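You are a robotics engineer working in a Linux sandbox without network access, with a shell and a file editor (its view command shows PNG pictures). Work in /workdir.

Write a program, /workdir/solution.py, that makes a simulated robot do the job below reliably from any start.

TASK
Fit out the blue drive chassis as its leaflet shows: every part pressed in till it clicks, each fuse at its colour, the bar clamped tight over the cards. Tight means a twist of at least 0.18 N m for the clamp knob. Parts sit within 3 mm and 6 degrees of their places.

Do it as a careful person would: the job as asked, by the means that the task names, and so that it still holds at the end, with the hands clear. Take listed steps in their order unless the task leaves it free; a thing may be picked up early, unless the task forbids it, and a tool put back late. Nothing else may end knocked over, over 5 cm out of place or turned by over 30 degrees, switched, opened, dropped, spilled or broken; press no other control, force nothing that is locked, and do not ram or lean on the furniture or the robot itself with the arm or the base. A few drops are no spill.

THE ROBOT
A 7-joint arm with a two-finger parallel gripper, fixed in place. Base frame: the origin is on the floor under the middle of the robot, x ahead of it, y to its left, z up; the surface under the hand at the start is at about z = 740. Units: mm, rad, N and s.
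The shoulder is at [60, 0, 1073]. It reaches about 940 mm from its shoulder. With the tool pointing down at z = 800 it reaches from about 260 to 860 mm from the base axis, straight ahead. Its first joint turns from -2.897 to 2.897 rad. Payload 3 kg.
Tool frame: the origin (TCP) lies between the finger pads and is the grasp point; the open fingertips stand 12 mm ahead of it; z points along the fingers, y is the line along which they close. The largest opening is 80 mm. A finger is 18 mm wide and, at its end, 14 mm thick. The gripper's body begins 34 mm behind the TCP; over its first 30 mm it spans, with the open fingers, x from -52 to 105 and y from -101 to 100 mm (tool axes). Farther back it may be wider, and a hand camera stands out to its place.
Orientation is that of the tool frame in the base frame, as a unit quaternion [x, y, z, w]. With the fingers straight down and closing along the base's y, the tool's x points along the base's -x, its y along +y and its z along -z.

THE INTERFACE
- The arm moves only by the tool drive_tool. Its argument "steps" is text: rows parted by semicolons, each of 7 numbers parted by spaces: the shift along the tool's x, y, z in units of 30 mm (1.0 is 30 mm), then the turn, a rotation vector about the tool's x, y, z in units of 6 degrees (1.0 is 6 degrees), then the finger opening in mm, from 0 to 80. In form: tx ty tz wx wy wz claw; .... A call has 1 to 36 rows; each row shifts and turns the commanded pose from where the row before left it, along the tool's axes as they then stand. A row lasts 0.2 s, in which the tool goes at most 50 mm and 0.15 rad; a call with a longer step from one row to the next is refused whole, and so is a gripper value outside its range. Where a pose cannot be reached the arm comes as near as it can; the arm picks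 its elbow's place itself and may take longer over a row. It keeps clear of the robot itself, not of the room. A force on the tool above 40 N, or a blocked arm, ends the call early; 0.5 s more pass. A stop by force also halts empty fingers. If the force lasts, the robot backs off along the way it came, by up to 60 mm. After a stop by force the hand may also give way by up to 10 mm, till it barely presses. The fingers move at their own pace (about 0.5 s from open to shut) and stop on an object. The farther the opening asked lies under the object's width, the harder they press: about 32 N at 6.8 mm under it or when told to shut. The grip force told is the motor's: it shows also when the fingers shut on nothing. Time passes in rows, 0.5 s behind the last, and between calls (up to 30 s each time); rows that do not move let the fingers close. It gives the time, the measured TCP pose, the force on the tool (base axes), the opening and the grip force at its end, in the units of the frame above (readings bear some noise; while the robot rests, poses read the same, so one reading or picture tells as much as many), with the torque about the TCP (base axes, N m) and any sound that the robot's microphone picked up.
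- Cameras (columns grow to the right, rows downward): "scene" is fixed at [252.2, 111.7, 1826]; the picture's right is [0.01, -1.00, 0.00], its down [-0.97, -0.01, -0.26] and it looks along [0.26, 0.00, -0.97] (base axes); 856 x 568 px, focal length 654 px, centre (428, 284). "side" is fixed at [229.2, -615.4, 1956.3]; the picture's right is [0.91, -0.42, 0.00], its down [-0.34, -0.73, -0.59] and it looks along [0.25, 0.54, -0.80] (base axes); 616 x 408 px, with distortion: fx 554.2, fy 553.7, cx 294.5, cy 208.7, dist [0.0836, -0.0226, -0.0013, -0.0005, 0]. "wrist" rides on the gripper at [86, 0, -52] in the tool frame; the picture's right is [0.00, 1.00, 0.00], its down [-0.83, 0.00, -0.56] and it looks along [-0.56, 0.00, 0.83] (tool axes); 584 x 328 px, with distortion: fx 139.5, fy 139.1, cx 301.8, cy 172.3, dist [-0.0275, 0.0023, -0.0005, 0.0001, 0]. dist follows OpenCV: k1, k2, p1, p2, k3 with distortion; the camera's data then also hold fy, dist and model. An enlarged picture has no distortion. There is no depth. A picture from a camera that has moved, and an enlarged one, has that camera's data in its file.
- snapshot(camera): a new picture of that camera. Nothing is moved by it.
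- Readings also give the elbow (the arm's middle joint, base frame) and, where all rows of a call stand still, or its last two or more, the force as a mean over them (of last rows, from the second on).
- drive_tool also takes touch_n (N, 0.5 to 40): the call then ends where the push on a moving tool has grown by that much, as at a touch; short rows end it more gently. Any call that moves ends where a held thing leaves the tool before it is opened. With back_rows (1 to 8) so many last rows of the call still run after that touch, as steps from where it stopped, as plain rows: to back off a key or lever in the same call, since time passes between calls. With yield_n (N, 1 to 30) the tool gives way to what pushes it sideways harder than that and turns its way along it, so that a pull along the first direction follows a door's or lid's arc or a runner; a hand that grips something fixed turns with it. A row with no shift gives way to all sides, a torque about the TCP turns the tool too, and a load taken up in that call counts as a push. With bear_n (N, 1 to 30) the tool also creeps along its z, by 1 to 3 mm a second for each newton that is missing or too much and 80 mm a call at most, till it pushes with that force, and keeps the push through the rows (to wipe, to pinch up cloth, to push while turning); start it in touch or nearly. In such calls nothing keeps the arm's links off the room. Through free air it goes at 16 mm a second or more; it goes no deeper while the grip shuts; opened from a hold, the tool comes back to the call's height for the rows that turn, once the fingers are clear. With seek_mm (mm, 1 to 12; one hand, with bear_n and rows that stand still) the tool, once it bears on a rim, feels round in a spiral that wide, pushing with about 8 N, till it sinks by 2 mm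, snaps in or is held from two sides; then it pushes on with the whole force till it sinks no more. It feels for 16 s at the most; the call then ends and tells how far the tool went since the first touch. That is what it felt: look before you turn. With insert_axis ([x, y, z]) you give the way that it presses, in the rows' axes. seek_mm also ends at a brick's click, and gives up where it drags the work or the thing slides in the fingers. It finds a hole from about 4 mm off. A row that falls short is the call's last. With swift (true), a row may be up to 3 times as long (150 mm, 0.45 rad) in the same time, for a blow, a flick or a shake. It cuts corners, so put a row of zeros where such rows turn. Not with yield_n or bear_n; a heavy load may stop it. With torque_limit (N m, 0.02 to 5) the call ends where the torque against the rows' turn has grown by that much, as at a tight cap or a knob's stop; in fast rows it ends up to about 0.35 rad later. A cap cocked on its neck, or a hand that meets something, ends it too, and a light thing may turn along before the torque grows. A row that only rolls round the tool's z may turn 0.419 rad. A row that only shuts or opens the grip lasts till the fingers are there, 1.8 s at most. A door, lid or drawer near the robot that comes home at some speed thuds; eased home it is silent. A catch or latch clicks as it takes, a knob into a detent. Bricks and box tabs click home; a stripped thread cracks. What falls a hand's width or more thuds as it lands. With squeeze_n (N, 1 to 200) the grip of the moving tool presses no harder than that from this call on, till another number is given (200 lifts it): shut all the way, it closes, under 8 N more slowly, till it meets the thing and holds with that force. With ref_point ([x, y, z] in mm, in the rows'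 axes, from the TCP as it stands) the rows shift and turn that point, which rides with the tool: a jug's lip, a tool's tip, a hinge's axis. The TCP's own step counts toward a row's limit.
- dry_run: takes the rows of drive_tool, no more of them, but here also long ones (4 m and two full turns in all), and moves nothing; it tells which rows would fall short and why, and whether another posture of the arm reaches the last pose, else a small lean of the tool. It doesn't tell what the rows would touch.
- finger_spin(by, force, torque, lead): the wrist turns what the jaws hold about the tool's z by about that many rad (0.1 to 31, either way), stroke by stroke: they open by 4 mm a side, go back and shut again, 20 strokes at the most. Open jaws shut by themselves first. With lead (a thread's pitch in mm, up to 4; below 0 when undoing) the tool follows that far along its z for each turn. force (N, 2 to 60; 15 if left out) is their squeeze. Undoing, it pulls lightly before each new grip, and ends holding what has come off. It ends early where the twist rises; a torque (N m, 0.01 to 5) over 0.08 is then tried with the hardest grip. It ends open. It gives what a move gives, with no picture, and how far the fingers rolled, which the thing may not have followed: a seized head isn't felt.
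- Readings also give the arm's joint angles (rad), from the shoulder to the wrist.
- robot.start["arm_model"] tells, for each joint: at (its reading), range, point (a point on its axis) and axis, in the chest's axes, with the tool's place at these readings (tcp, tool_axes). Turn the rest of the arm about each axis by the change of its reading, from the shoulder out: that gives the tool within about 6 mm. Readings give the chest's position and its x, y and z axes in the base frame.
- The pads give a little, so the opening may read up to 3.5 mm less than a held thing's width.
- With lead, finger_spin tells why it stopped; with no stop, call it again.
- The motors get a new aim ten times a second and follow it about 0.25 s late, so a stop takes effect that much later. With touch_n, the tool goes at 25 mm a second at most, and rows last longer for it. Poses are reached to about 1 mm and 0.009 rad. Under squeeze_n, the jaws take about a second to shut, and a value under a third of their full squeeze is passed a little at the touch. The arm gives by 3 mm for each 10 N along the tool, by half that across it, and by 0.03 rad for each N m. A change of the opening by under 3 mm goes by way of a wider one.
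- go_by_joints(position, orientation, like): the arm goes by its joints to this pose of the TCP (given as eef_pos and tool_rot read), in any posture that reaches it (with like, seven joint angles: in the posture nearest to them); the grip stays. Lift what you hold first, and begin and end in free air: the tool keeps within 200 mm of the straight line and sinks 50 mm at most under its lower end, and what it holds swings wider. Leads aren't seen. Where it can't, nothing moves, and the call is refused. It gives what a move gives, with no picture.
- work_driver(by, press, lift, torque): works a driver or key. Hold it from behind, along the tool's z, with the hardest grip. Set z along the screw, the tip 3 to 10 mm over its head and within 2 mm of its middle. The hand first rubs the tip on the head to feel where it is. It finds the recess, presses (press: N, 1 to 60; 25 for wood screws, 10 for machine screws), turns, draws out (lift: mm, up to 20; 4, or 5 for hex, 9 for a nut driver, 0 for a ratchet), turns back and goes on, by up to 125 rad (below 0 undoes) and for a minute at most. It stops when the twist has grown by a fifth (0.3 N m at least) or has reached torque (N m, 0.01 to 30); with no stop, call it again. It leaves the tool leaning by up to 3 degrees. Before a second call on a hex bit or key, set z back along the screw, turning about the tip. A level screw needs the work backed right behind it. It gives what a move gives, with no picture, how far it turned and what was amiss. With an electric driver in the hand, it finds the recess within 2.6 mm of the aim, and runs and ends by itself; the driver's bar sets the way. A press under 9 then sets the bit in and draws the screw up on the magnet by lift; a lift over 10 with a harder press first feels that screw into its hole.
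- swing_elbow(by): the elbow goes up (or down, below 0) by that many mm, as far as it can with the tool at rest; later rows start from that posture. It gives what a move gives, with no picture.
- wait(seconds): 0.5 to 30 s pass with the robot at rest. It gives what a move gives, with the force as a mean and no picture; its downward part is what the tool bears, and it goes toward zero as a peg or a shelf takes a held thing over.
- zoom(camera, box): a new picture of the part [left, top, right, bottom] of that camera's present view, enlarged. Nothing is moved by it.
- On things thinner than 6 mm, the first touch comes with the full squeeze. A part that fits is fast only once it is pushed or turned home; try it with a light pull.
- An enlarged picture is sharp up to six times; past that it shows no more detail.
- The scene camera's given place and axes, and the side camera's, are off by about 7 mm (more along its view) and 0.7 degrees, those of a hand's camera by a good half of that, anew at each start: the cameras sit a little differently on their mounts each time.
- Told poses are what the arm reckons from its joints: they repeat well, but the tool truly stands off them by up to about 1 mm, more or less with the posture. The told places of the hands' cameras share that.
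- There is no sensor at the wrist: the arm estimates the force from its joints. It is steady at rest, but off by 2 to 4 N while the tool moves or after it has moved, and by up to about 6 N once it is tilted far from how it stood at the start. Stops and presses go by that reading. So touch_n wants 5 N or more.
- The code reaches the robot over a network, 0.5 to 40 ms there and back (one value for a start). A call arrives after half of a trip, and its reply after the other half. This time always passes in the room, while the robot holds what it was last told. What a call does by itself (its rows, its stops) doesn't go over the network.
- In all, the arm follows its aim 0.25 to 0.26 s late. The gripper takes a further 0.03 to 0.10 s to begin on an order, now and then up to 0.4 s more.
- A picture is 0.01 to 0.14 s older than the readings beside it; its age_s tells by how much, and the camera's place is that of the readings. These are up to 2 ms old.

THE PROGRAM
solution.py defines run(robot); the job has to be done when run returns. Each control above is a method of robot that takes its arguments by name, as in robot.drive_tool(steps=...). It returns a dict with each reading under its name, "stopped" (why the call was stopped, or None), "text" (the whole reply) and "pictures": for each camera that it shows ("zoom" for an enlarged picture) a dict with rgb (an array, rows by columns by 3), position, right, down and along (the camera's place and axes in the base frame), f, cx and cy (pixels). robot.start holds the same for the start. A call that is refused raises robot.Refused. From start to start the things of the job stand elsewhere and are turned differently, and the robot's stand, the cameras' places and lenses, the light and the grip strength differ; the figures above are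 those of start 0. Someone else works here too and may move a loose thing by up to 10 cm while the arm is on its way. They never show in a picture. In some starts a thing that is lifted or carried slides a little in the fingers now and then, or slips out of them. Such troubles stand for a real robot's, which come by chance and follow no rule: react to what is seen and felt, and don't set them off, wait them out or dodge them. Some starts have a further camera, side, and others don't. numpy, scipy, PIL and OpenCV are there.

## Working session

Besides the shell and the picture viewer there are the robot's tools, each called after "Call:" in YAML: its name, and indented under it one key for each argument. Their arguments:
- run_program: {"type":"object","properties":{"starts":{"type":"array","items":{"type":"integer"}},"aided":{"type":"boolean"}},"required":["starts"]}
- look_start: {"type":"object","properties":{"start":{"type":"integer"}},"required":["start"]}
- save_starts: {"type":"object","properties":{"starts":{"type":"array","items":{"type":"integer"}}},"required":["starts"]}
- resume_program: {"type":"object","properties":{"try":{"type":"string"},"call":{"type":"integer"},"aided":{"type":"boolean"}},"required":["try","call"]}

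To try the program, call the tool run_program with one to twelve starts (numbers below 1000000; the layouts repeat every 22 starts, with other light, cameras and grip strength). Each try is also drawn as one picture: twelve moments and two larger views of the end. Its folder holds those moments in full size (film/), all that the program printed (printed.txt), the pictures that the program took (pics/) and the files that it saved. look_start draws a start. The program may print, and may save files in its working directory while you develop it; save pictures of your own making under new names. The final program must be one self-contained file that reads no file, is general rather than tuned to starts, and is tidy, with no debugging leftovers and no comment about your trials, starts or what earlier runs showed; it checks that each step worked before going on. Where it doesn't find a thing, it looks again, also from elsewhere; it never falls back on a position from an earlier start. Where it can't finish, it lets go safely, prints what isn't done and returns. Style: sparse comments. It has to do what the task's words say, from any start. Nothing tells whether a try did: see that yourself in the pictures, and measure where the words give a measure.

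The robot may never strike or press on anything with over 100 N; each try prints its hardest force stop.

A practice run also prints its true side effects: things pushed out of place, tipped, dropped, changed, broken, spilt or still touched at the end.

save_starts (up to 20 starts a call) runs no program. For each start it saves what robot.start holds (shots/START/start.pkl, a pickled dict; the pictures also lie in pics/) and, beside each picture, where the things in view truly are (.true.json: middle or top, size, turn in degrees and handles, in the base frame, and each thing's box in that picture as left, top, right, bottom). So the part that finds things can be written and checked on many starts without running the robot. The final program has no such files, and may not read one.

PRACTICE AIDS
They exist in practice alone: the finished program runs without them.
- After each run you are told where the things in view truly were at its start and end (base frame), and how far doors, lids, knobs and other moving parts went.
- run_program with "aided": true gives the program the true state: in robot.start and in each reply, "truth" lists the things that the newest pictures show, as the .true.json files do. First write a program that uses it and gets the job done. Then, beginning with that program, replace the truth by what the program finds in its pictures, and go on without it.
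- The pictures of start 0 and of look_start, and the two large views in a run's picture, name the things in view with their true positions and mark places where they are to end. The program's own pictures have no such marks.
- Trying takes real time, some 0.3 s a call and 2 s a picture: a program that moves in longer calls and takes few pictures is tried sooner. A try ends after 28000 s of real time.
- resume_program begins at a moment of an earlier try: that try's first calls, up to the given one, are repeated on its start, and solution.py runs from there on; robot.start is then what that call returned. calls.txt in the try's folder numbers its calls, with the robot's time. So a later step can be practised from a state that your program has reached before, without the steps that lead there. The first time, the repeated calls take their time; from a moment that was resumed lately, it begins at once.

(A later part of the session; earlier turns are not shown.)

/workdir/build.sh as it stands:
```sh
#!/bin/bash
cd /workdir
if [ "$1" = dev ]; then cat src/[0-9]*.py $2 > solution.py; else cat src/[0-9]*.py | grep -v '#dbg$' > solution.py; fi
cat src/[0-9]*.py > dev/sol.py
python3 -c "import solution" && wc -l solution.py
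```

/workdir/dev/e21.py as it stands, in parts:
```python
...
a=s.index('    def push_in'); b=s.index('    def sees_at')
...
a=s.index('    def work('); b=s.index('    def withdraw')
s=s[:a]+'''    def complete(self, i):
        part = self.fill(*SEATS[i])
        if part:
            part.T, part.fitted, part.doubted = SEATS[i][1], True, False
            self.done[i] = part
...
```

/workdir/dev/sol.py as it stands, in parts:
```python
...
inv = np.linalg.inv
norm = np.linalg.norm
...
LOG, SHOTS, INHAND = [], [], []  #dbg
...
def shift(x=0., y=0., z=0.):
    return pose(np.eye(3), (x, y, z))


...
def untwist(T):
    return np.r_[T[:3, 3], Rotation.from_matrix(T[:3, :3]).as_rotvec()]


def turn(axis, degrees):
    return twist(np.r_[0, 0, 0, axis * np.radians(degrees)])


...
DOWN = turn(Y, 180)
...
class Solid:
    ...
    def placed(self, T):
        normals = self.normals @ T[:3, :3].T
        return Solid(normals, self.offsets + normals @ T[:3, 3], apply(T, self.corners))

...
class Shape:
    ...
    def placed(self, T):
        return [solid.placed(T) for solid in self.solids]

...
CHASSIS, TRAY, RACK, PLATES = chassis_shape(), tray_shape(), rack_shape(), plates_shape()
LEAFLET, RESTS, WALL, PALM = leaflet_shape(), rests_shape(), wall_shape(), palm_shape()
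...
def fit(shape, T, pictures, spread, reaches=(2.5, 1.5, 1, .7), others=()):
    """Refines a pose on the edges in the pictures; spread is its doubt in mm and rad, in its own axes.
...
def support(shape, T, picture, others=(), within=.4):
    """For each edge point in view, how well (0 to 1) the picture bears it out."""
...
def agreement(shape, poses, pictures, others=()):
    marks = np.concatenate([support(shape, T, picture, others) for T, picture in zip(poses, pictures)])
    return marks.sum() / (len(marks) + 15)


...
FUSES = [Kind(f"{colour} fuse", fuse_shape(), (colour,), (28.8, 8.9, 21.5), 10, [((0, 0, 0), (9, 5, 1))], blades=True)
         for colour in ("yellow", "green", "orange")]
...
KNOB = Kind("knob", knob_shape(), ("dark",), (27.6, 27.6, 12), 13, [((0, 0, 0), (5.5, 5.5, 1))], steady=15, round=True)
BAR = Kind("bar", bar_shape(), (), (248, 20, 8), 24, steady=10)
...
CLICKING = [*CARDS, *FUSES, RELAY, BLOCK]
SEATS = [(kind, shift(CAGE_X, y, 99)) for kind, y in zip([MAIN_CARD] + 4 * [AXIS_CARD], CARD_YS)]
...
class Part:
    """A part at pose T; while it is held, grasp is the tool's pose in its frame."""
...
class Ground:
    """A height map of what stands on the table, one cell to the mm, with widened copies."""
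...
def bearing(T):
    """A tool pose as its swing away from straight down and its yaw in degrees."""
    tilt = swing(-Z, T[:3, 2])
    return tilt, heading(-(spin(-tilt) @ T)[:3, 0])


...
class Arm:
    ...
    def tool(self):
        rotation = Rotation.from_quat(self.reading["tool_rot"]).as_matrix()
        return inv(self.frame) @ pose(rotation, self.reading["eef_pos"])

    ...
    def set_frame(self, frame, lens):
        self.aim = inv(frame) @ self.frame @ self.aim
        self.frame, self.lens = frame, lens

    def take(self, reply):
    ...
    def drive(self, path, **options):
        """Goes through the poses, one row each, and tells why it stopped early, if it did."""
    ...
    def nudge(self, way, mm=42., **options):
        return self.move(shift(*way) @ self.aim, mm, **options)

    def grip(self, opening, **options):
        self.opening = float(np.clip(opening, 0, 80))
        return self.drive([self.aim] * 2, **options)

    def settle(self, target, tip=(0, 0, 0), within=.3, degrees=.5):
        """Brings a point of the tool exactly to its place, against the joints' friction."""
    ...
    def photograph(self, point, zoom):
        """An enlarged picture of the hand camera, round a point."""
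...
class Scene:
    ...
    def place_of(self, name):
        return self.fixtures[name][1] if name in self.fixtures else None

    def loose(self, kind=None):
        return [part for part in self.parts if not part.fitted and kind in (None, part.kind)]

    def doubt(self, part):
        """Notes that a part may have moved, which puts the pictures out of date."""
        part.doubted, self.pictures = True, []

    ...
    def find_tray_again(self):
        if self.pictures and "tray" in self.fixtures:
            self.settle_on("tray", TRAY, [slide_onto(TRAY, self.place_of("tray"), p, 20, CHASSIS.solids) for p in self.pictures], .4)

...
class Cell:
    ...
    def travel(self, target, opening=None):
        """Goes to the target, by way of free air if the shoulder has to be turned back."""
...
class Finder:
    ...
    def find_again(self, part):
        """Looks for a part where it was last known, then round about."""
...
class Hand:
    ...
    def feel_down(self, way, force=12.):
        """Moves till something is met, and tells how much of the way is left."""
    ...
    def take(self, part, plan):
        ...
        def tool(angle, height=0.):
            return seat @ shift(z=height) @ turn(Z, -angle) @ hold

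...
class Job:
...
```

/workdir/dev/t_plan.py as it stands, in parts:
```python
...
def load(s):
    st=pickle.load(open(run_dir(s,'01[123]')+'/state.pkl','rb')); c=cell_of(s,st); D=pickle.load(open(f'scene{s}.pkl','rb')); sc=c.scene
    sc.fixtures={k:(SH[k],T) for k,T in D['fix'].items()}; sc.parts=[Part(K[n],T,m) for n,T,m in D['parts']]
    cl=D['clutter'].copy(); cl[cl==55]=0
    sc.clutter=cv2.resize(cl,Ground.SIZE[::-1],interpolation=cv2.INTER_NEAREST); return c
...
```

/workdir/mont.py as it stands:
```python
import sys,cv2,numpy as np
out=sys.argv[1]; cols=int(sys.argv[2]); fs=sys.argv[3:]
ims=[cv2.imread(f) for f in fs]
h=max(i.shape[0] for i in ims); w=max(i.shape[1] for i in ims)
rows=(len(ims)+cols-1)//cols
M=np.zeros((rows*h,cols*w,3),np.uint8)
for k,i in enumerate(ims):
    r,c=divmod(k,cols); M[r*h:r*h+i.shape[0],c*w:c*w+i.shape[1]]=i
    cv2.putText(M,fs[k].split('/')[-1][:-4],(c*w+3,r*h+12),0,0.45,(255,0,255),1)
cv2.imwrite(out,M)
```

```bash
cd /workdir && awk '$2>578 && $2<606' runs/037_start73/calls.txt; python3 - <<'E'
import json,glob
for s in (7,29):
    for f in glob.glob(f'shots/{s}/**/*scene.true.json',recursive=True):
        d=json.load(open(f))
        d=d if isinstance(d,list) else d.get('things',d)
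        for t in d:
            if 'fuse' in str(t.get('name')): print(s,t)
E
python3 dev/lg.py 037_start73 0 140 n | grep -E "found|tray|frame" | cut -c1-160; cat src/10_geometry.py | sed -n 1,110p
```

```text
402 580.6 s drive_tool
403 580.6 s zoom
404 581.4 s drive_tool
405 582.1 s drive_tool
406 583.5 s drive_tool
407 584.6 s drive_tool
408 586.0 s drive_tool
409 586.9 s drive_tool
410 587.0 s zoom
411 590.4 s drive_tool
412 591.3 s drive_tool
413 592.9 s drive_tool
414 594.7 s drive_tool
415 594.7 s zoom
416 596.5 s drive_tool
417 596.5 s zoom
418 598.1 s drive_tool
419 598.1 s zoom
420 604.5 s drive_tool
421 605.5 s swing_elbow
7 {'name': 'yellow fuse', 'centre': [610.0, -190.0, 763.0], 'size': [9.0, 29.0, 32.0], 'yaw': -90.0, 'tilt': 0, 'foot_top_z': [747.0, 779.0], 'box': [546, 289, 555, 307]}
7 {'name': 'green fuse', 'centre': [640.0, -236.0, 764.0], 'size': [9.0, 29.0, 32.0], 'yaw': -98.0, 'tilt': 0, 'foot_top_z': [748.0, 780.0], 'box': [569, 271, 576, 289]}
7 {'name': 'orange fuse', 'centre': [641.0, -99.0, 744.0], 'size': [9.0, 29.0, 32.0], 'yaw': 31.0, 'tilt': 90, 'foot_top_z': [740.0, 749.0], 'box': [498, 283, 507, 299]}
29 {'name': 'yellow fuse', 'centre': [610.0, -190.0, 763.0], 'size': [9.0, 29.0, 32.0], 'yaw': -90.0, 'tilt': 0, 'foot_top_z': [747.0, 779.0], 'box': [533, 274, 541, 293]}
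29 {'name': 'green fuse', 'centre': [640.0, -236.0, 764.0], 'size': [9.0, 29.0, 32.0], 'yaw': -98.0, 'tilt': 0, 'foot_top_z': [748.0, 780.0], 'box': [560, 257, 570, 276]}
29 {'name': 'orange fuse', 'centre': [641.0, -99.0, 744.0], 'size': [9.0, 29.0, 32.0], 'yaw': 31.0, 'tilt': 90, 'foot_top_z': [740.0, 749.0], 'box': [472, 256, 491, 274]}
29 # frame [709.34 76.18 740.58 0.13 0.05 -0.07] lens [2.92 3.54 8.16 -0.33 0.19 -0.09] aside 0.7
55 # tray [-26.72 -264.45 0.12 0.1 0.05 0.05] 0.81
63 # found axis card [-89.91 201.12 80.6] up [0. 0.04 1.] yaw 2.84 merit 0.8
63 # found axis card [-91.43 230.94 80.63] up [0.01 0.04 1.] yaw 2.88 merit 0.76
63 # found main card [-93.19 261.63 80.69] up [0. 0.03 1.] yaw 2.99 merit 0.77
63 # found axis card [-94.43 290.87 80.66] up [-0. 0.04 1.] yaw 2.94 merit 0.79
63 # found axis card [-96.1 320.91 80.61] up [-0. 0.04 1.] yaw 2.91 merit 0.72
76 # found bar [-152.53 -32.35 15.42] up [-0. -0.02 1.] yaw 84.98 merit 0.76
88 # found yellow fuse [-98.14 -265.7 28.9] up [0.01 -0.01 1.] yaw 0.09 merit 0.93
97 # found TB [-170.68 -194.27 19.18] up [-0. -0.01 1.] yaw 55.05 merit 1.16
105 # found TB [-252.97 -43.25 18.57] up [-0. 0.01 1.] yaw -178.51 merit 1.13
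105 # found TB [-213.49 -214.21 19.06] up [-0. -0.01 1.] yaw 58.69 merit 1.15
105 # found TB [-243.07 -102.89 18.49] up [-0.01 -0. 1.] yaw 86.52 merit 1.14
114 # found green fuse [-68.25 -311.21 29.83] up [-0.01 0.01 1.] yaw 172.5 merit 0.88
126 # found orange fuse [-67.64 -169.2 5.96] up [-0.01 1. 0.01] yaw -179.71 merit 0.85
"""Fits out the drive chassis: cards, fuses, relays, terminal blocks, bar and knobs.

Lengths are in mm. Poses are 4x4 matrices in the chassis frame (origin on the table under
its middle, x to its back, y to its left). A part's origin is the middle of its top face.
"""
from contextlib import suppress
from dataclasses import dataclass
from functools import cached_property, lru_cache, partial
from itertools import islice, product, takewhile

import cv2
import numpy as np
from scipy import ndimage
from scipy.spatial.transform import Rotation
import pickle, time, traceback, resource  #dbg

X, Y, Z = np.eye(3)
inv = np.linalg.inv
norm = np.linalg.norm
np.set_printoptions(precision=2, suppress=True, linewidth=170)  #dbg
LOG, SHOTS, INHAND = [], [], []  #dbg
def note(*a): LOG.append('# ' + ' '.join(str(round(x, 2) if isinstance(x, (float, np.floating)) else x) for x in a))  #dbg


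class Trouble(Exception):
    """A step did not work out."""


# ---------------------------------------------------------------- geometry

def pose(R, p):
    R = np.asarray(R, float)
    T = np.zeros(R.shape[:-2] + (4, 4))
    T[..., :3, :3], T[..., :3, 3], T[..., 3, 3] = R, p, 1
    return T


def shift(x=0., y=0., z=0.):
    return pose(np.eye(3), (x, y, z))


def twist(v):
    v = np.asarray(v, float)
    return pose(Rotation.from_rotvec(v[..., 3:]).as_matrix(), v[..., :3])


def untwist(T):
    return np.r_[T[:3, 3], Rotation.from_matrix(T[:3, :3]).as_rotvec()]


def turn(axis, degrees):
    return twist(np.r_[0, 0, 0, axis * np.radians(degrees)])


def apply(T, points):
    points = np.asarray(points, float)
    moved = points @ np.swapaxes(T[..., :3, :3], -1, -2)
    return moved + (T[..., :3, 3] if points.ndim == 1 else T[..., None, :3, 3])


def unit(v):
    return v / (norm(v, axis=-1, keepdims=True) + 1e-12)


def swing(a, b):
    """The shortest rotation vector from direction a to direction b."""
    axis = np.cross(a, b)
    return unit(axis) * np.arctan2(norm(axis), a @ b)


def spin(rotvec):
    return twist(np.r_[0, 0, 0, rotvec])


def wrap(angle):
    return (angle + np.pi) % (2 * np.pi) - np.pi


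def heading(v):
    return np.degrees(np.arctan2(v[1], v[0]))


def lean(T):
    return np.degrees(np.arccos(np.clip(T[..., 2, 2], -1, 1)))


def ring(x, y, radius, count, phase=0.):
    angles = phase + np.arange(count) * 2 * np.pi / count
    return np.column_stack([x + radius * np.cos(angles), y + radius * np.sin(angles)])


def oblong(x, y, dx, dy):
    return np.array([(-1, -1), (1, -1), (1, 1), (-1, 1)]) * (dx / 2, dy / 2) + (x, y)


DOWN = turn(Y, 180)


@dataclass
class Solid:
    """A convex prism: normals @ p <= offsets. The corners are two rings, low then high."""
    normals: np.ndarray
    offsets: np.ndarray
    corners: np.ndarray

    def placed(self, T):
        normals = self.normals @ T[:3, :3].T
        return Solid(normals, self.offsets + normals @ T[:3, 3], apply(T, self.corners))

    def outside(self, points):
```

```bash
cd /workdir && cat > dev/x_pin.py <<'E'


def setup(robot):
    st = pickle.load(open('/workdir/runs/037_start73/state.pkl', 'rb'))
    now = robot.start
    robot.start = pickle.load(open('/workdir/shots/73/start.pkl', 'rb'))
    job = Job(robot); arm, sc = job.arm, job.scene
    arm.reading = now; arm.aim = arm.tool; arm.opening = arm.width
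    arm.mount = st['mount']
    arm.set_frame(st['frame'], st['lens'])
    S = {'chassis':CHASSIS,'wall':WALL,'leaflet':LEAFLET,'other leaflet':LEAFLET,'tray':TRAY,'rack':RACK,'rests':RESTS,'plates':PLATES}
    K = {k.name: k for k in CLICKING + [BAR, KNOB]}
    sc.clutter = cv2.resize(st['clutter'], Ground.SIZE[::-1], interpolation=cv2.INTER_NEAREST)
    sc.fixtures = {k: (S[k], T) for k, T in st['fix'].items()}
    sc.fixtures['tray'] = (TRAY, shift(-25.7, -264.53, .3) @ turn(Z, -.23))
    sc.parts = [Part(K[n], T, m) for n, T, m in st['parts'] if n != 'green fuse']
    for i, (k, T) in enumerate(SEATS[:6]):
        for p in sc.parts:
            if norm((p.T - T)[:3, 3]) < 2: p.fitted = True; job.done[i] = p
    part = Part(FUSES[1], shift(-67.85, -310.49, 29.61 + 10.75) @ turn(Z, -7.17), .9)
    sc.parts.append(part)
    return job, arm, sc, part


def tell(arm, *a):
    print(*a, "tool", arm.tool[:3, 3], np.degrees(bearing(arm.tool)[0][:2]), "err", (arm.tool - arm.aim)[:3, 3], "F", arm.force, "T", arm.reading["ft_torque"], "w", arm.width, arm.reading["gripper_force"], arm.reading["stopped"])
E
cat > dev/x_pin1.py <<'E'


def run(robot):
    job, arm, sc, part = setup(robot)
    try:
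        T = part.T
        hold = T @ shift(z=-6) @ turn(Z, 90) @ DOWN
        job.cell.travel(shift(z=25) @ hold, 37)
        arm.settle(shift(z=25) @ hold)
        job.hand.feel_down(-25 * Z)
        arm.grip(0)
        tell(arm, "held")
        edge = T @ shift(14.4, 0, -21.5)
        for angle in range(0, 34, 3):
            goal = shift(z=-2.5) @ edge @ turn(Y, angle) @ inv(edge) @ hold
            st = arm.drive([goal] * 3)
            tell(arm, angle)
            if angle % 9 == 0 or st: arm.photograph(part.middle, 2.6)
            if st: break
        arm.grip(40)
        arm.nudge(35 * Z, 7)
        part.merit = 0
        job.finder.find_again(part)
        sc.find_tray_again()
    except Exception: traceback.print_exc()
    open("log.txt", "w").write("\n".join(LOG))
    print("\n".join(l[:150] for l in LOG if l.startswith("#"))[:1500])
E
cat dev/x_pin.py dev/x_pin1.py > dev/x.py && ./build.sh dev dev/x.py
```

```text
2593 solution.py
```

Call:
resume_program:
  try: "037_start73"
  call: 413

```text
start 73: the program ran to its end; ended at 625 s after 30 calls; force stops 1, the hardest at 40 N; side effects: none; picture: runs/039_start73/film.png
truly, at the start (base frame, mm): retaining bar middle [556.0, 42.0, 756.0], turned -95.0 degrees; main card middle [616.0, 337.0, 788.0], turned -87.0 degrees; axis card middle [613.0, 394.0, 788.0], turned -87.0 degrees; axis card middle [619.0, 274.0, 788.0], turned -87.0 degrees; axis card middle [615.0, 364.0, 788.0], turned -87.0 degrees; axis card middle [618.0, 304.0, 788.0], turned -87.0 degrees; yellow fuse middle [610.0, -190.0, 763.0], turned -90.0 degrees; green fuse middle [640.0, -236.0, 764.0], turned -98.0 degrees; orange fuse middle [641.0, -99.0, 744.0], turned 31.0 degrees; relay middle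 [843.0, -237.0, 758.0], turned 164.0 degrees; relay middle [580.0, -306.0, 758.0], turned 31.0 degrees; terminal block middle [455.0, 32.0, 754.0], turned -88.0 degrees; terminal block middle [537.0, -119.0, 754.0], turned 145.0 degrees; terminal block middle [495.0, -139.0, 754.0], turned 149.0 degrees; terminal block middle [465.0, -27.0, 754.0], turned 177.0 degrees; clamp knob middle [783.0, 307.0, 748.0], turned 73.0 degrees
truly, at the end (base frame, mm): retaining bar middle [556.0, 42.0, 756.0], turned -95.0 degrees; main card middle [751.0, 140.0, 797.0], turned -90.0 degrees; axis card middle [751.0, 105.0, 797.0], turned -90.0 degrees; axis card middle [750.0, 9.0, 798.0], turned -90.0 degrees; axis card middle [750.0, 73.0, 797.0], turned -90.0 degrees; axis card middle [750.0, 41.0, 798.0], turned -90.0 degrees; yellow fuse middle [652.0, 200.0, 769.0], turned -90.0 degrees; green fuse middle [637.0, -237.0, 763.0], turned -96.0 degrees; orange fuse middle [641.0, -94.0, 744.0], turned 22.0 degrees; relay middle [843.0, -237.0, 758.0], turned 164.0 degrees; relay middle [580.0, -306.0, 758.0], turned 31.0 degrees; terminal block middle [455.0, 32.0, 754.0], turned -88.0 degrees; terminal block middle [537.0, -119.0, 754.0], turned 145.0 degrees; terminal block middle [495.0, -139.0, 754.0], turned 149.0 degrees; terminal block middle [465.0, -27.0, 754.0], turned 177.0 degrees; clamp knob middle [783.0, 307.0, 748.0], turned 73.0 degrees
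held tool [ -67.82 -310.28   34.36] [-0.13 -0.05] err [0.29 0.08 0.12] F [-0.6 -0.4  2.1] T [0.04, -0.05, 0.02] w 28.4 37.7 None
0 tool [ -67.72 -310.28   34.36] [ 0.03 -0.06] err [0.13 0.21 2.5 ] F [-3.2  0.2  7.4] T [0.01, 0.0, 0.01] w 28.4 37.7 None
3 tool [ -67.12 -311.08   33.46] [0.24 1.96] err [-0.09 -0.49  0.87] F [-0.9  1.   2.4] T [0.07, -0.64, 0.26] w 29.2 37.2 None
6 tool [ -66.42 -310.88   33.86] [0.42 4.87] err [-0.26 -0.18  0.58] F [-3.   1.4  0.4] T [-0.33, -0.89, -0.19] w 29.7 39.4 None
9 tool [ -65.22 -310.87   34.66] [0.92 7.77] err [ 0.05 -0.06  0.74] F [-4.7 -2.4  5.6] T [-0.04, -0.83, -0.02] w 30.2 39.2 None
12 tool [ -63.82 -310.97   36.37] [ 1.24 10.52] err [ 0.52 -0.04  1.85] F [-1.4 -1.7  2. ] T [0.01, -0.36, 0.07] w 31.1 38.9 None
15 tool [ -62.62 -311.66   39.27] [ 1.73 13.76] err [ 0.76 -0.61  4.21] F [-4.4 -3.5 10. ] T [-0.16, -0.45, 0.01] w 30.8 38.0 None
18 tool [ -61.92 -312.46   39.57] [ 1.59 17.04] err [ 0.48 -1.28  4.02] F [-11.1  -7.7  25. ] T [-0.71, 0.23, 0.41] w 31.3 37.9 None
21 tool [ -60.23 -312.15   42.27] [ 2.22 20.2 ] err [ 1.16 -0.85  6.28] F [-2.5  5.4 20.2] T [0.61, -0.85, -0.03] w 30.8 37.8 None
24 tool [ -59.33 -312.15   43.07] [ 2.38 23.35] err [ 1.03 -0.72  6.7 ] F [-5.2 -0.7 18. ] T [0.12, -0.26, 0.05] w 30.2 37.7 None
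27 tool [ -52.43 -311.02   50.28] [ 2.72 24.57] err [0. 0. 0.] F [-1.2 -2.1  3.2] T [0.22, -0.2, -0.13] w 0.0 27.3 stopped in row 2: the force on the tool passed its limit at 40 N (the readings are from after the stop); the commanded pose is now the measured one
# examine [ -67.85 -310.49   29.61] [('green fuse', np.float64(0.88), np.float64(0.37))] [4, 6, 5]
# found green fuse [ -71.4  -312.16   29.55] up [-0.01  0.03  1.  ] yaw 173.34 merit 0.88
# tray [ -28.59 -265.05    0.31   -0.06    0.13    1.14] 0.92
```

```bash
cd /workdir; ls runs/039_start73/pics | tail -20; python3 mont.py pics/a.png 4 $(ls runs/039_start73/pics/*zoom.png | head -8)
```

```text
467_zoom.json
467_zoom.png
471_zoom.json
471_zoom.png
475_zoom.json
475_zoom.png
479_zoom.json
479_zoom.png
483_zoom.json
483_zoom.png
485_zoom.json
485_zoom.png
488_zoom.json
488_zoom.png
```

View /workdir/pics/a.png

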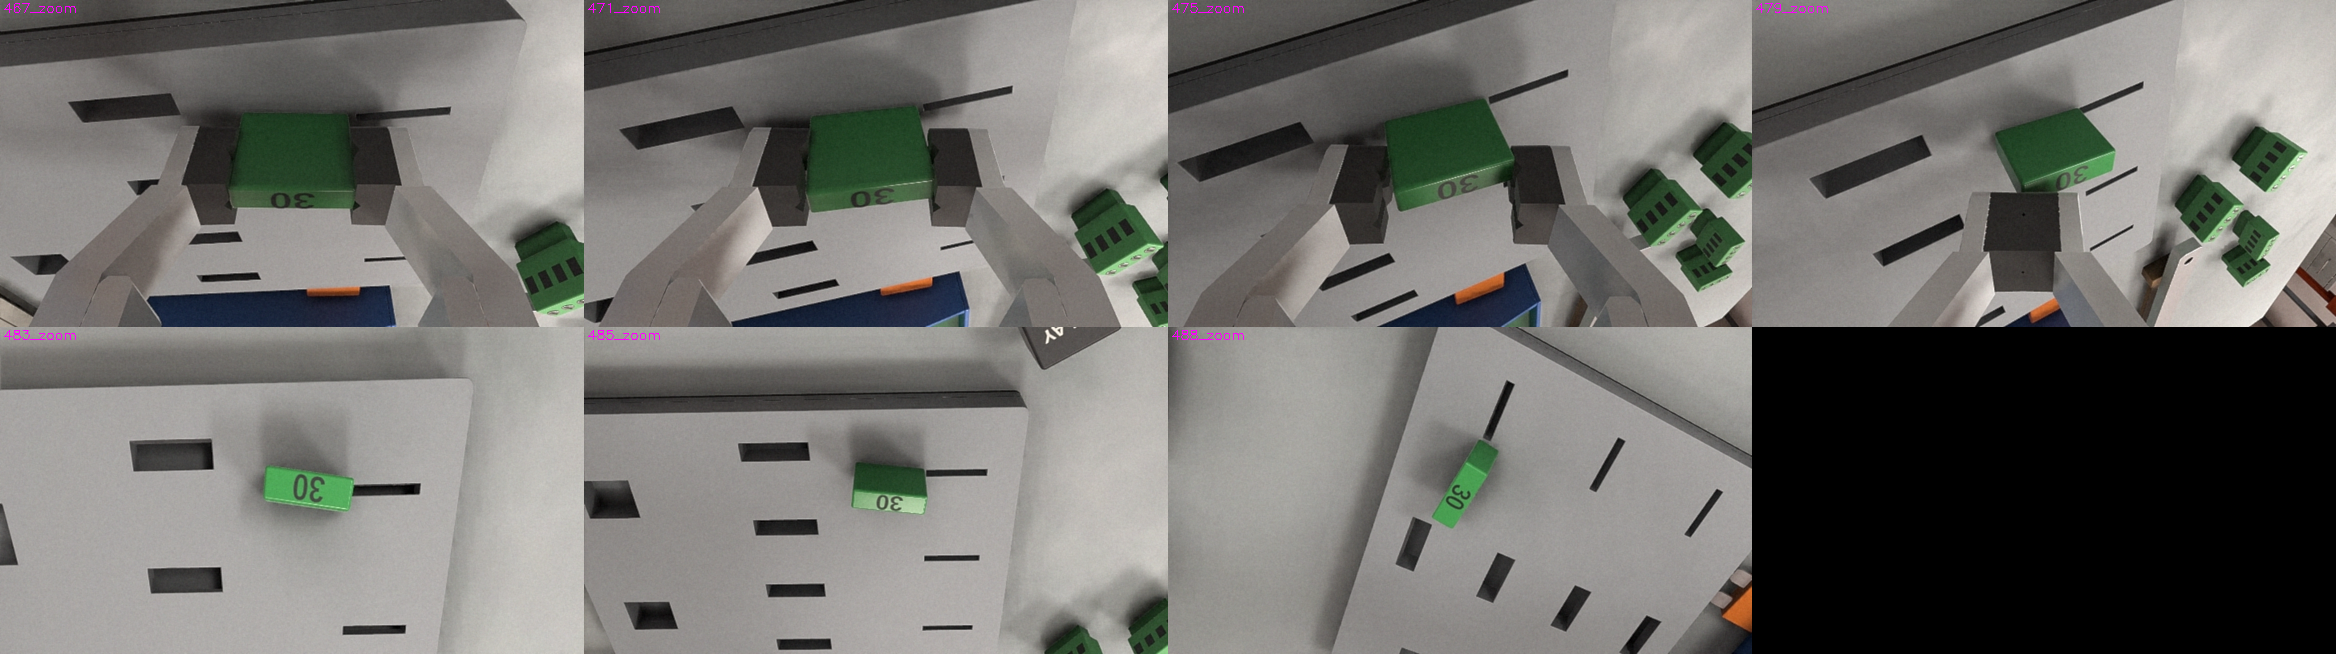

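```bash
cd /workdir && cat > dev/x_pin1.py <<'E'


def run(robot):
    job, arm, sc, part = setup(robot)
    try:
        T = part.T
        hold = T @ shift(z=-5) @ turn(Z, 180) @ DOWN
        job.cell.travel(shift(z=25) @ hold, 17)
        arm.settle(shift(z=25) @ hold)
        job.hand.feel_down(-25 * Z)
        arm.grip(0)
        tell(arm, "held")
        for side in (1, -1):
            edge = T @ shift(0, 4.45 * side, -21.5)
            for angle in [*range(0, 19, 3), 12, 6, 0]:
                goal = shift(z=-1.5) @ edge @ turn(X, -side * angle) @ inv(edge) @ hold
                st = arm.drive([goal] * 3)
                tell(arm, side * angle)
                if angle in (9, 18) or st: arm.photograph(part.middle, 2.6)
                if st: break
        arm.grip(18)
        arm.nudge(35 * Z, 7)
        part.merit = 0
        job.finder.find_again(part)
        sc.find_tray_again()
    except Exception: traceback.print_exc()
    open("log.txt", "w").write("\n".join(LOG))
    print("\n".join(l[:150] for l in LOG if l.startswith("#"))[:1500])
E
cat dev/x_pin.py dev/x_pin1.py > dev/x.py && ./build.sh dev dev/x.py
```

```text
2594 solution.py
```

Call:
resume_program:
  try: "037_start73"
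  call: 413

```text
start 73: the program ran to its end; ended at 634 s after 42 calls; force stops 0; side effects: none; picture: runs/040_start73/film.png
truly, at the start (base frame, mm): retaining bar middle [556.0, 42.0, 756.0], turned -95.0 degrees; main card middle [616.0, 337.0, 788.0], turned -87.0 degrees; axis card middle [613.0, 394.0, 788.0], turned -87.0 degrees; axis card middle [619.0, 274.0, 788.0], turned -87.0 degrees; axis card middle [615.0, 364.0, 788.0], turned -87.0 degrees; axis card middle [618.0, 304.0, 788.0], turned -87.0 degrees; yellow fuse middle [610.0, -190.0, 763.0], turned -90.0 degrees; green fuse middle [640.0, -236.0, 764.0], turned -98.0 degrees; orange fuse middle [641.0, -99.0, 744.0], turned 31.0 degrees; relay middle [843.0, -237.0, 758.0], turned 164.0 degrees; relay middle [580.0, -306.0, 758.0], turned 31.0 degrees; terminal block middle [455.0, 32.0, 754.0], turned -88.0 degrees; terminal block middle [537.0, -119.0, 754.0], turned 145.0 degrees; terminal block middle [495.0, -139.0, 754.0], turned 149.0 degrees; terminal block middle [465.0, -27.0, 754.0], turned 177.0 degrees; clamp knob middle [783.0, 307.0, 748.0], turned 73.0 degrees
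truly, at the end (base frame, mm): retaining bar middle [556.0, 42.0, 756.0], turned -95.0 degrees; main card middle [751.0, 140.0, 797.0], turned -90.0 degrees; axis card middle [751.0, 105.0, 797.0], turned -90.0 degrees; axis card middle [750.0, 9.0, 798.0], turned -90.0 degrees; axis card middle [750.0, 73.0, 797.0], turned -90.0 degrees; axis card middle [750.0, 41.0, 798.0], turned -90.0 degrees; yellow fuse middle [652.0, 200.0, 769.0], turned -90.0 degrees; green fuse middle [642.0, -234.0, 763.0], turned -97.0 degrees; orange fuse middle [641.0, -93.0, 744.0], turned 77.0 degrees; relay middle [843.0, -237.0, 758.0], turned 164.0 degrees; relay middle [580.0, -306.0, 758.0], turned 31.0 degrees; terminal block middle [455.0, 32.0, 754.0], turned -88.0 degrees; terminal block middle [537.0, -119.0, 754.0], turned 145.0 degrees; terminal block middle [495.0, -139.0, 754.0], turned 149.0 degrees; terminal block middle [465.0, -27.0, 754.0], turned 177.0 degrees; clamp knob middle [783.0, 307.0, 748.0], turned 73.0 degrees
 [-0.49 -0.12  1.12] F [-1.1 -3.2  5.1] T [0.89, 0.18, -0.11] w 8.9 38.5 None
9 tool [ -67.62 -307.78   35.26] [-8.11  0.8 ] err [-0.1  0.1  0.9] F [-1.2 -4.2  3.1] T [0.79, -0.24, -0.39] w 9.7 38.9 None
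12 tool [ -67.53 -307.17   36.05] [-10.97   1.32] err [-0.12 -0.18  1.63] F [-2.1 -3.3  4.6] T [0.94, -0.16, -0.09] w 10.3 37.4 None
15 tool [ -67.63 -306.37   35.75] [-13.72   1.58] err [-0.33 -0.27  1.3 ] F [ 2.4 -7.1  5.7] T [0.51, 0.15, 0.12] w 11.9 38.0 None
18 tool [ -66.93 -303.97   35.95] [-16.95   1.91] err [0.26 1.24 1.52] F [-1.  -1.8  1.9] T [0.47, -0.22, 0.1] w 11.9 37.7 None
12 tool [ -66.83 -305.57   35.85] [-11.21   1.22] err [0.58 1.42 1.43] F [-0.8  1.4  6.8] T [0.37, -0.06, 0.01] w 10.5 37.6 None
6 tool [ -67.52 -307.48   34.95] [-5.02  0.72] err [0.11 1.28 0.72] F [-0.6  0.1  4.2] T [0.92, -0.26, -0.1] w 8.9 38.0 None
0 tool [ -67.42 -309.58   34.86] [-0.12  0.07] err [0.43 0.91 1.  ] F [-1.9  1.   4.5] T [0.0, 0.0, 0.07] w 8.4 37.7 None
0 tool [ -67.42 -309.58   34.86] [-0.12  0.07] err [0.43 0.91 1.  ] F [-1.6  1.   4.8] T [0.0, 0.02, 0.06] w 8.4 38.0 None
-3 tool [ -68.42 -310.28   33.96] [ 2.6  -0.44] err [-0.46  1.07 -0.11] F [-1.   1.6  3.4] T [-0.13, 0.14, 0.12] w 8.6 37.8 None
-6 tool [ -68.32 -311.78   35.36] [ 5.13 -0.49] err [-0.25  0.45  1.13] F [-0.5 -0.1  5.5] T [-0.21, 0.41, -0.1] w 8.9 38.0 None
-9 tool [ -68.02 -312.77   36.57] [ 8.09 -1.03] err [0.16 0.33 2.21] F [-3.4  1.1  8.3] T [-0.47, 0.11, -0.25] w 8.6 36.9 None
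-12 tool [ -67.52 -314.37   37.97] [11.17 -1.35] err [ 0.77 -0.38  3.55] F [ 2.5 -0.1 -0.2] T [-0.66, 0.48, -0.21] w 8.6 38.8 None
-15 tool [ -68.02 -315.27   38.67] [13.81 -1.74] err [ 0.38 -0.39  4.22] F [-1.6 -1.2 10.8] T [-0.38, 0.12, -0.28] w 8.4 38.3 None
-18 tool [ -67.92 -315.97   39.57] [16.81 -1.83] err [ 0.59 -0.2   5.15] F [-6.5  0.6 16.4] T [-0.37, 0.41, -0.05] w 8.6 38.6 None
-12 tool [ -67.82 -312.47   36.77] [11.31 -1.07] err [0.47 1.52 2.34] F [-2.7  3.1  9.6] T [-0.24, 0.03, 0.13] w 8.6 37.3 None
-6 tool [ -67.72 -311.38   34.46] [ 5.46 -0.72] err [0.35 0.85 0.23] F [-1.2  0.6  4.3] T [-0.12, -0.1, 0.18] w 8.6 37.8 None
0 tool [ -68.22 -310.78   33.66] [-0.24  0.07] err [-0.37 -0.29 -0.2 ] F [-2.  -0.1  7.2] T [0.13, 0.39, 0.45] w 8.9 38.1 None
# examine [ -67.85 -310.49   29.61] [('green fuse', np.float64(0.91), np.float64(0.36))] [4, 5, 6]
# found green fuse [ -66.47 -309.14   29.48] up [0.02 0.   1.  ] yaw -6.79 merit 0.91
# tray [ -25.2  -262.68    0.41   -0.1    -0.03    0.47] 0.88
```

```bash
cd /workdir; R=$(ls -d runs/*start73 | tail -1); python3 mont.py pics/a.png 4 $(ls $R/pics/*zoom.png | head -8)
```

```text
(no output)
```

View /workdir/pics/a.png

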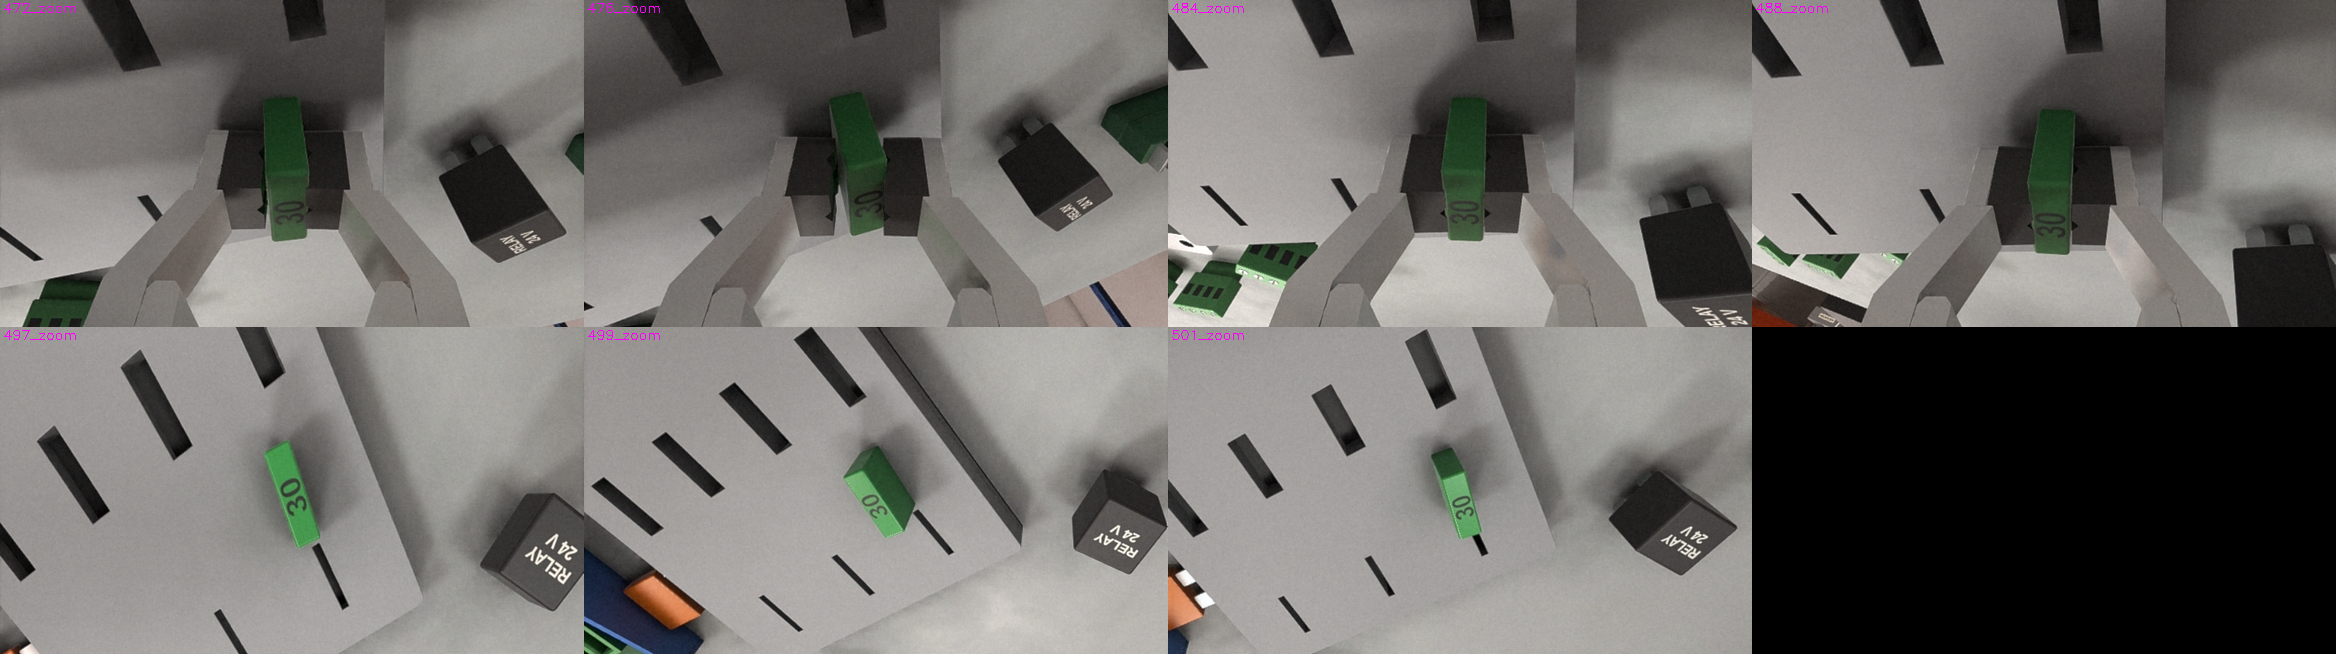

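```bash
cd /workdir && cat > dev/x_pin1.py <<'E'


def again(job, part):
    arm, sc = job.arm, job.scene
    arm.grip(arm.width + 8)
    arm.nudge(35 * Z, 7)
    sc.doubt(part)
    job.finder.find_again(part)
    sc.find_tray_again()
    part = sc.loose(FUSES[1])[0]
    print("REL", untwist(inv(sc.place_of("tray")) @ part.T) * (1, 1, 1, 57, 57, 57), part.merit)
    return part


def run(robot):
    job, arm, sc, part = setup(robot)
    try:
        T = part.T
        hold = T @ shift(z=-6) @ turn(Z, 90) @ DOWN
        job.cell.travel(shift(z=25) @ hold, 37)
        arm.settle(shift(z=25) @ hold)
        job.hand.feel_down(-25 * Z)
        arm.grip(0)
        edge = T @ shift(14.4, 0, -21.5)
        arm.drive([shift(z=-2.5) @ edge @ turn(Y, a) @ inv(edge) @ hold for a in (0, 0, 2, 4, 5, 5)])
        for _ in range(6):
            arm.take(robot.wait(seconds=10)); tell(arm, "creep")
        part = again(job, part)
        T = part.T
        if T[0, 0] < 0: T = T @ turn(Z, 180)
        hold = T @ shift(z=-5) @ turn(Z, 180) @ DOWN
        job.cell.travel(shift(z=25) @ hold, 17)
        arm.settle(shift(z=25) @ hold)
        job.hand.feel_down(-25 * Z)
        arm.grip(0)
        arm.drive([shift(z=7) @ hold] * 3)
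        for _ in range(3):
            arm.take(robot.wait(seconds=10)); tell(arm, "hang")
        edge = T @ shift(0, 0, -26)
        for _ in range(5):
            st = arm.drive([shift(z=6) @ edge @ turn(X, a) @ inv(edge) @ hold for a in (0, -5, -10, -10, -5, 0) * 6]); tell(arm, "rock")
        arm.photograph(part.middle, 2.6)
        arm.drive([hold] * 3)
        part = again(job, part)
    except Exception: traceback.print_exc()
    open("log.txt", "w").write("\n".join(LOG))
E
cat dev/x_pin.py dev/x_pin1.py > dev/x.py && ./build.sh dev dev/x.py
```

```text
2612 solution.py
```

Call:
resume_program:
  try: "037_start73"
  call: 413

```text
start 73: the program ran to its end; ended at 766 s after 50 calls; force stops 1, the hardest at 40 N; side effects: none; picture: runs/041_start73/film.png
truly, at the start (base frame, mm): retaining bar middle [556.0, 42.0, 756.0], turned -95.0 degrees; main card middle [616.0, 337.0, 788.0], turned -87.0 degrees; axis card middle [613.0, 394.0, 788.0], turned -87.0 degrees; axis card middle [619.0, 274.0, 788.0], turned -87.0 degrees; axis card middle [615.0, 364.0, 788.0], turned -87.0 degrees; axis card middle [618.0, 304.0, 788.0], turned -87.0 degrees; yellow fuse middle [610.0, -190.0, 763.0], turned -90.0 degrees; green fuse middle [640.0, -236.0, 764.0], turned -98.0 degrees; orange fuse middle [641.0, -99.0, 744.0], turned 31.0 degrees; relay middle [843.0, -237.0, 758.0], turned 164.0 degrees; relay middle [580.0, -306.0, 758.0], turned 31.0 degrees; terminal block middle [455.0, 32.0, 754.0], turned -88.0 degrees; terminal block middle [537.0, -119.0, 754.0], turned 145.0 degrees; terminal block middle [495.0, -139.0, 754.0], turned 149.0 degrees; terminal block middle [465.0, -27.0, 754.0], turned 177.0 degrees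; clamp knob middle [783.0, 307.0, 748.0], turned 73.0 degrees
truly, at the end (base frame, mm): retaining bar middle [556.0, 42.0, 756.0], turned -95.0 degrees; main card middle [751.0, 140.0, 797.0], turned -90.0 degrees; axis card middle [751.0, 105.0, 797.0], turned -90.0 degrees; axis card middle [750.0, 9.0, 798.0], turned -90.0 degrees; axis card middle [750.0, 73.0, 797.0], turned -90.0 degrees; axis card middle [750.0, 41.0, 798.0], turned -90.0 degrees; yellow fuse middle [652.0, 200.0, 769.0], turned -90.0 degrees; green fuse middle [623.0, -246.0, 763.0], turned -93.0 degrees; orange fuse middle [641.0, -94.0, 744.0], turned 22.0 degrees; relay middle [843.0, -237.0, 758.0], turned 164.0 degrees; relay middle [580.0, -306.0, 758.0], turned 31.0 degrees; terminal block middle [455.0, 32.0, 754.0], turned -88.0 degrees; terminal block middle [537.0, -119.0, 754.0], turned 145.0 degrees; terminal block middle [495.0, -139.0, 754.0], turned 149.0 degrees; terminal block middle [465.0, -27.0, 754.0], turned 177.0 degrees; clamp knob middle [783.0, 307.0, 748.0], turned 73.0 degrees
creep tool [ -66.72 -310.88   33.16] [0.5  3.73] err [-0.26 -0.21  0.11] F [-0.5  0.3  1.1] T [-0.24, -0.81, -0.08] w 29.4 39.2 None
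creep tool [ -66.42 -310.78   33.26] [0.59 3.8 ] err [ 0.04 -0.11  0.21] F [-4.4 -4.8  3.3] T [0.05, -0.87, -0.1] w 29.4 39.5 None
creep tool [ -66.62 -310.98   33.16] [0.67 3.88] err [-0.16 -0.31  0.11] F [-7.4 -4.5  4.5] T [0.14, -0.68, 0.44] w 29.4 37.4 None
creep tool [ -66.12 -310.58   33.56] [0.44 3.98] err [0.34 0.09 0.51] F [-1.5 -0.9  1.7] T [0.1, -0.47, 0.03] w 29.4 37.7 None
creep tool [ -66.12 -310.28   33.06] [0.67 5.1 ] err [0.34 0.39 0.01] F [-0.1 -1.6  0.8] T [0.18, -0.1, -0.06] w 0.0 27.2 None
creep tool [ -66.12 -310.28   33.06] [0.67 5.1 ] err [0.34 0.39 0.01] F [ 0.4 -1.1  0.6] T [0.15, -0.03, -0.04] w 0.0 27.4 None
REL [-48.86 -46.08  40.13   0.41   1.51 171.02] 0.9233770967914632
hang tool [ -80.11 -322.87   41.78] [-1.26  0.44] err [-0.25 -0.1  -0.93] F [-3.4 -2.  -0.6] T [0.21, -0.28, 0.15] w 8.9 36.8 None
hang tool [ -79.81 -322.48   41.58] [-1.26  0.56] err [ 0.05  0.3  -1.13] F [-1.2 -1.1 -1.8] T [-0.04, -0.19, -0.2] w 8.6 38.7 None
hang tool [ -79.71 -322.47   41.78] [-1.26  0.44] err [ 0.15  0.3  -0.93] F [-0.7 -1.  -0.8] T [0.05, -0.05, -0.11] w 8.6 37.6 None
rock tool [ -79.71 -322.18   40.58] [-1.04  0.21] err [ 0.15  0.6  -1.13] F [ 0.3 -0.8 -3.7] T [-0.36, -0.3, -0.52] w 8.6 38.0 None
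rock tool [ -79.61 -322.28   39.68] [-1.15  0.44] err [ 0.25  0.5  -2.03] F [-0.3 -1.1 -1.7] T [0.03, -0.03, -0.14] w 8.4 38.2 None
rock tool [ -80.11 -323.38   39.48] [-1.26  0.44] err [-0.25 -0.6  -2.23] F [-1.8 -2.  -0.5] T [0.13, -0.2, 0.0] w 8.4 37.3 None
rock tool [ -79.31 -322.98   39.38] [-1.15  0.32] err [ 0.55 -0.2  -2.33] F [-1.1  0.6  0.2] T [0.08, -0.32, 0.14] w 8.4 38.1 None
rock tool [ -80.31 -322.48   39.28] [-1.72  0.34] err [0. 0. 0.] F [-2.1 -2.1  3.5] T [0.22, -0.18, -0.04] w 8.4 37.8 stopped in row 8: the force on the tool passed its limit at 40 N (the readings are from after the stop); the commanded pose is now the measured one
REL [-49.93 -45.98  39.65  -0.28  -0.72  -7.69] 0.9044087284569455
```

```bash
cd /workdir; R=$(ls -d runs/*start73 | tail -1); cat $R/printed.txt | cut -c1-200
```

```text
creep tool [ -66.72 -310.88   33.16] [0.5  3.73] err [-0.26 -0.21  0.11] F [-0.5  0.3  1.1] T [-0.24, -0.81, -0.08] w 29.4 39.2 None
creep tool [ -66.42 -310.78   33.26] [0.59 3.8 ] err [ 0.04 -0.11  0.21] F [-4.4 -4.8  3.3] T [0.05, -0.87, -0.1] w 29.4 39.5 None
creep tool [ -66.62 -310.98   33.16] [0.67 3.88] err [-0.16 -0.31  0.11] F [-7.4 -4.5  4.5] T [0.14, -0.68, 0.44] w 29.4 37.4 None
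creep tool [ -66.12 -310.58   33.56] [0.44 3.98] err [0.34 0.09 0.51] F [-1.5 -0.9  1.7] T [0.1, -0.47, 0.03] w 29.4 37.7 None
creep tool [ -66.12 -310.28   33.06] [0.67 5.1 ] err [0.34 0.39 0.01] F [-0.1 -1.6  0.8] T [0.18, -0.1, -0.06] w 0.0 27.2 None
creep tool [ -66.12 -310.28   33.06] [0.67 5.1 ] err [0.34 0.39 0.01] F [ 0.4 -1.1  0.6] T [0.15, -0.03, -0.04] w 0.0 27.4 None
REL [-48.86 -46.08  40.13   0.41   1.51 171.02] 0.9233770967914632
hang tool [ -80.11 -322.87   41.78] [-1.26  0.44] err [-0.25 -0.1  -0.93] F [-3.4 -2.  -0.6] T [0.21, -0.28, 0.15] w 8.9 36.8 None
hang tool [ -79.81 -322.48   41.58] [-1.26  0.56] err [ 0.05  0.3  -1.13] F [-1.2 -1.1 -1.8] T [-0.04, -0.19, -0.2] w 8.6 38.7 None
hang tool [ -79.71 -322.47   41.78] [-1.26  0.44] err [ 0.15  0.3  -0.93] F [-0.7 -1.  -0.8] T [0.05, -0.05, -0.11] w 8.6 37.6 None
rock tool [ -79.71 -322.18   40.58] [-1.04  0.21] err [ 0.15  0.6  -1.13] F [ 0.3 -0.8 -3.7] T [-0.36, -0.3, -0.52] w 8.6 38.0 None
rock tool [ -79.61 -322.28   39.68] [-1.15  0.44] err [ 0.25  0.5  -2.03] F [-0.3 -1.1 -1.7] T [0.03, -0.03, -0.14] w 8.4 38.2 None
rock tool [ -80.11 -323.38   39.48] [-1.26  0.44] err [-0.25 -0.6  -2.23] F [-1.8 -2.  -0.5] T [0.13, -0.2, 0.0] w 8.4 37.3 None
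rock tool [ -79.31 -322.98   39.38] [-1.15  0.32] err [ 0.55 -0.2  -2.33] F [-1.1  0.6  0.2] T [0.08, -0.32, 0.14] w 8.4 38.1 None
rock tool [ -80.31 -322.48   39.28] [-1.72  0.34] err [0. 0. 0.] F [-2.1 -2.1  3.5] T [0.22, -0.18, -0.04] w 8.4 37.8 stopped in row 8: the force on the tool passed its limit at 40 N (the readings are
REL [-49.93 -45.98  39.65  -0.28  -0.72  -7.69] 0.9044087284569455
```

```bash
cd /workdir && cat >> dev/x_pin.py <<'E'


def again(job, part):
    arm, sc = job.arm, job.scene
    arm.grip(min(80, max(arm.width + 8, 17)))
    arm.nudge(35 * Z, 7)
    sc.doubt(part)
    job.finder.find_again(part)
    sc.find_tray_again()
    part = sc.loose(FUSES[1])[0]
    if part.T[0, 0] < 0: part.T = part.T @ turn(Z, 180)
    print("REL", untwist(inv(sc.place_of("tray")) @ part.T) * (1, 1, 1, 57, 57, 57), part.merit)
    return part


def rel(job, part):
    arm, sc = job.arm, job.scene
    pic = arm.photograph(part.middle, 2.2)
    shape = part.kind.shape
    tray = sc.place_of("tray")
    T = fit(shape, part.T, [pic], (2, 2, 1, .05, .05, .05), (3, 2, 1.2, .8, .6), TRAY.placed(tray))[0]
    part.T = T
    others = shape.placed(T)
    tries = [fit(TRAY, g, [pic], (2, 2, .5, .01, .01, .02), (3, 2, 1.2, .8, .6), others)[0] for g in [tray @ shift(x, y) for x, y in product((0, -3, 3), repeat=2)]]
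    m, tray = max(((agreement(TRAY, [t], [pic], others), t) for t in tries), key=lambda a: a[0])
    sc.fixtures["tray"] = (TRAY, tray)
    print("   rel", untwist(inv(tray) @ T) * (1, 1, 1, 57, 57, 57), round(support(shape, T, pic, TRAY.placed(tray)).mean(), 2), "tray", untwist(tray) * (1, 1, 1, 57, 57, 57), round(m, 2))
E
cat > dev/x_pin1.py <<'E'


def run(robot):
    job, arm, sc, part = setup(robot)
    try:
        for side in (1, -1):
            T = part.T
            hold = T @ shift(z=-7) @ turn(Z, 90) @ DOWN
            job.cell.travel(shift(z=25) @ hold, 37)
            arm.settle(shift(z=25) @ hold)
            job.hand.feel_down(-25 * Z)
            arm.grip(0)
            rel(job, part)
            edge = T @ shift(14.4 * side, 0, -21.5)
            arm.drive([shift(z=-2.5) @ edge @ turn(Y, a * side) @ inv(edge) @ hold for a in (0, 0, 2, 4, 5, 5)])
            for _ in range(7):
                rel(job, part)
                arm.take(robot.wait(seconds=4)); tell(arm, "creep")
                if arm.width < 20: break
            part = again(job, part)
    except Exception: traceback.print_exc()
    open("log.txt", "w").write("\n".join(LOG))
E
cat dev/x_pin.py dev/x_pin1.py > dev/x.py && ./build.sh dev dev/x.py
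```

```text
2615 solution.py
```

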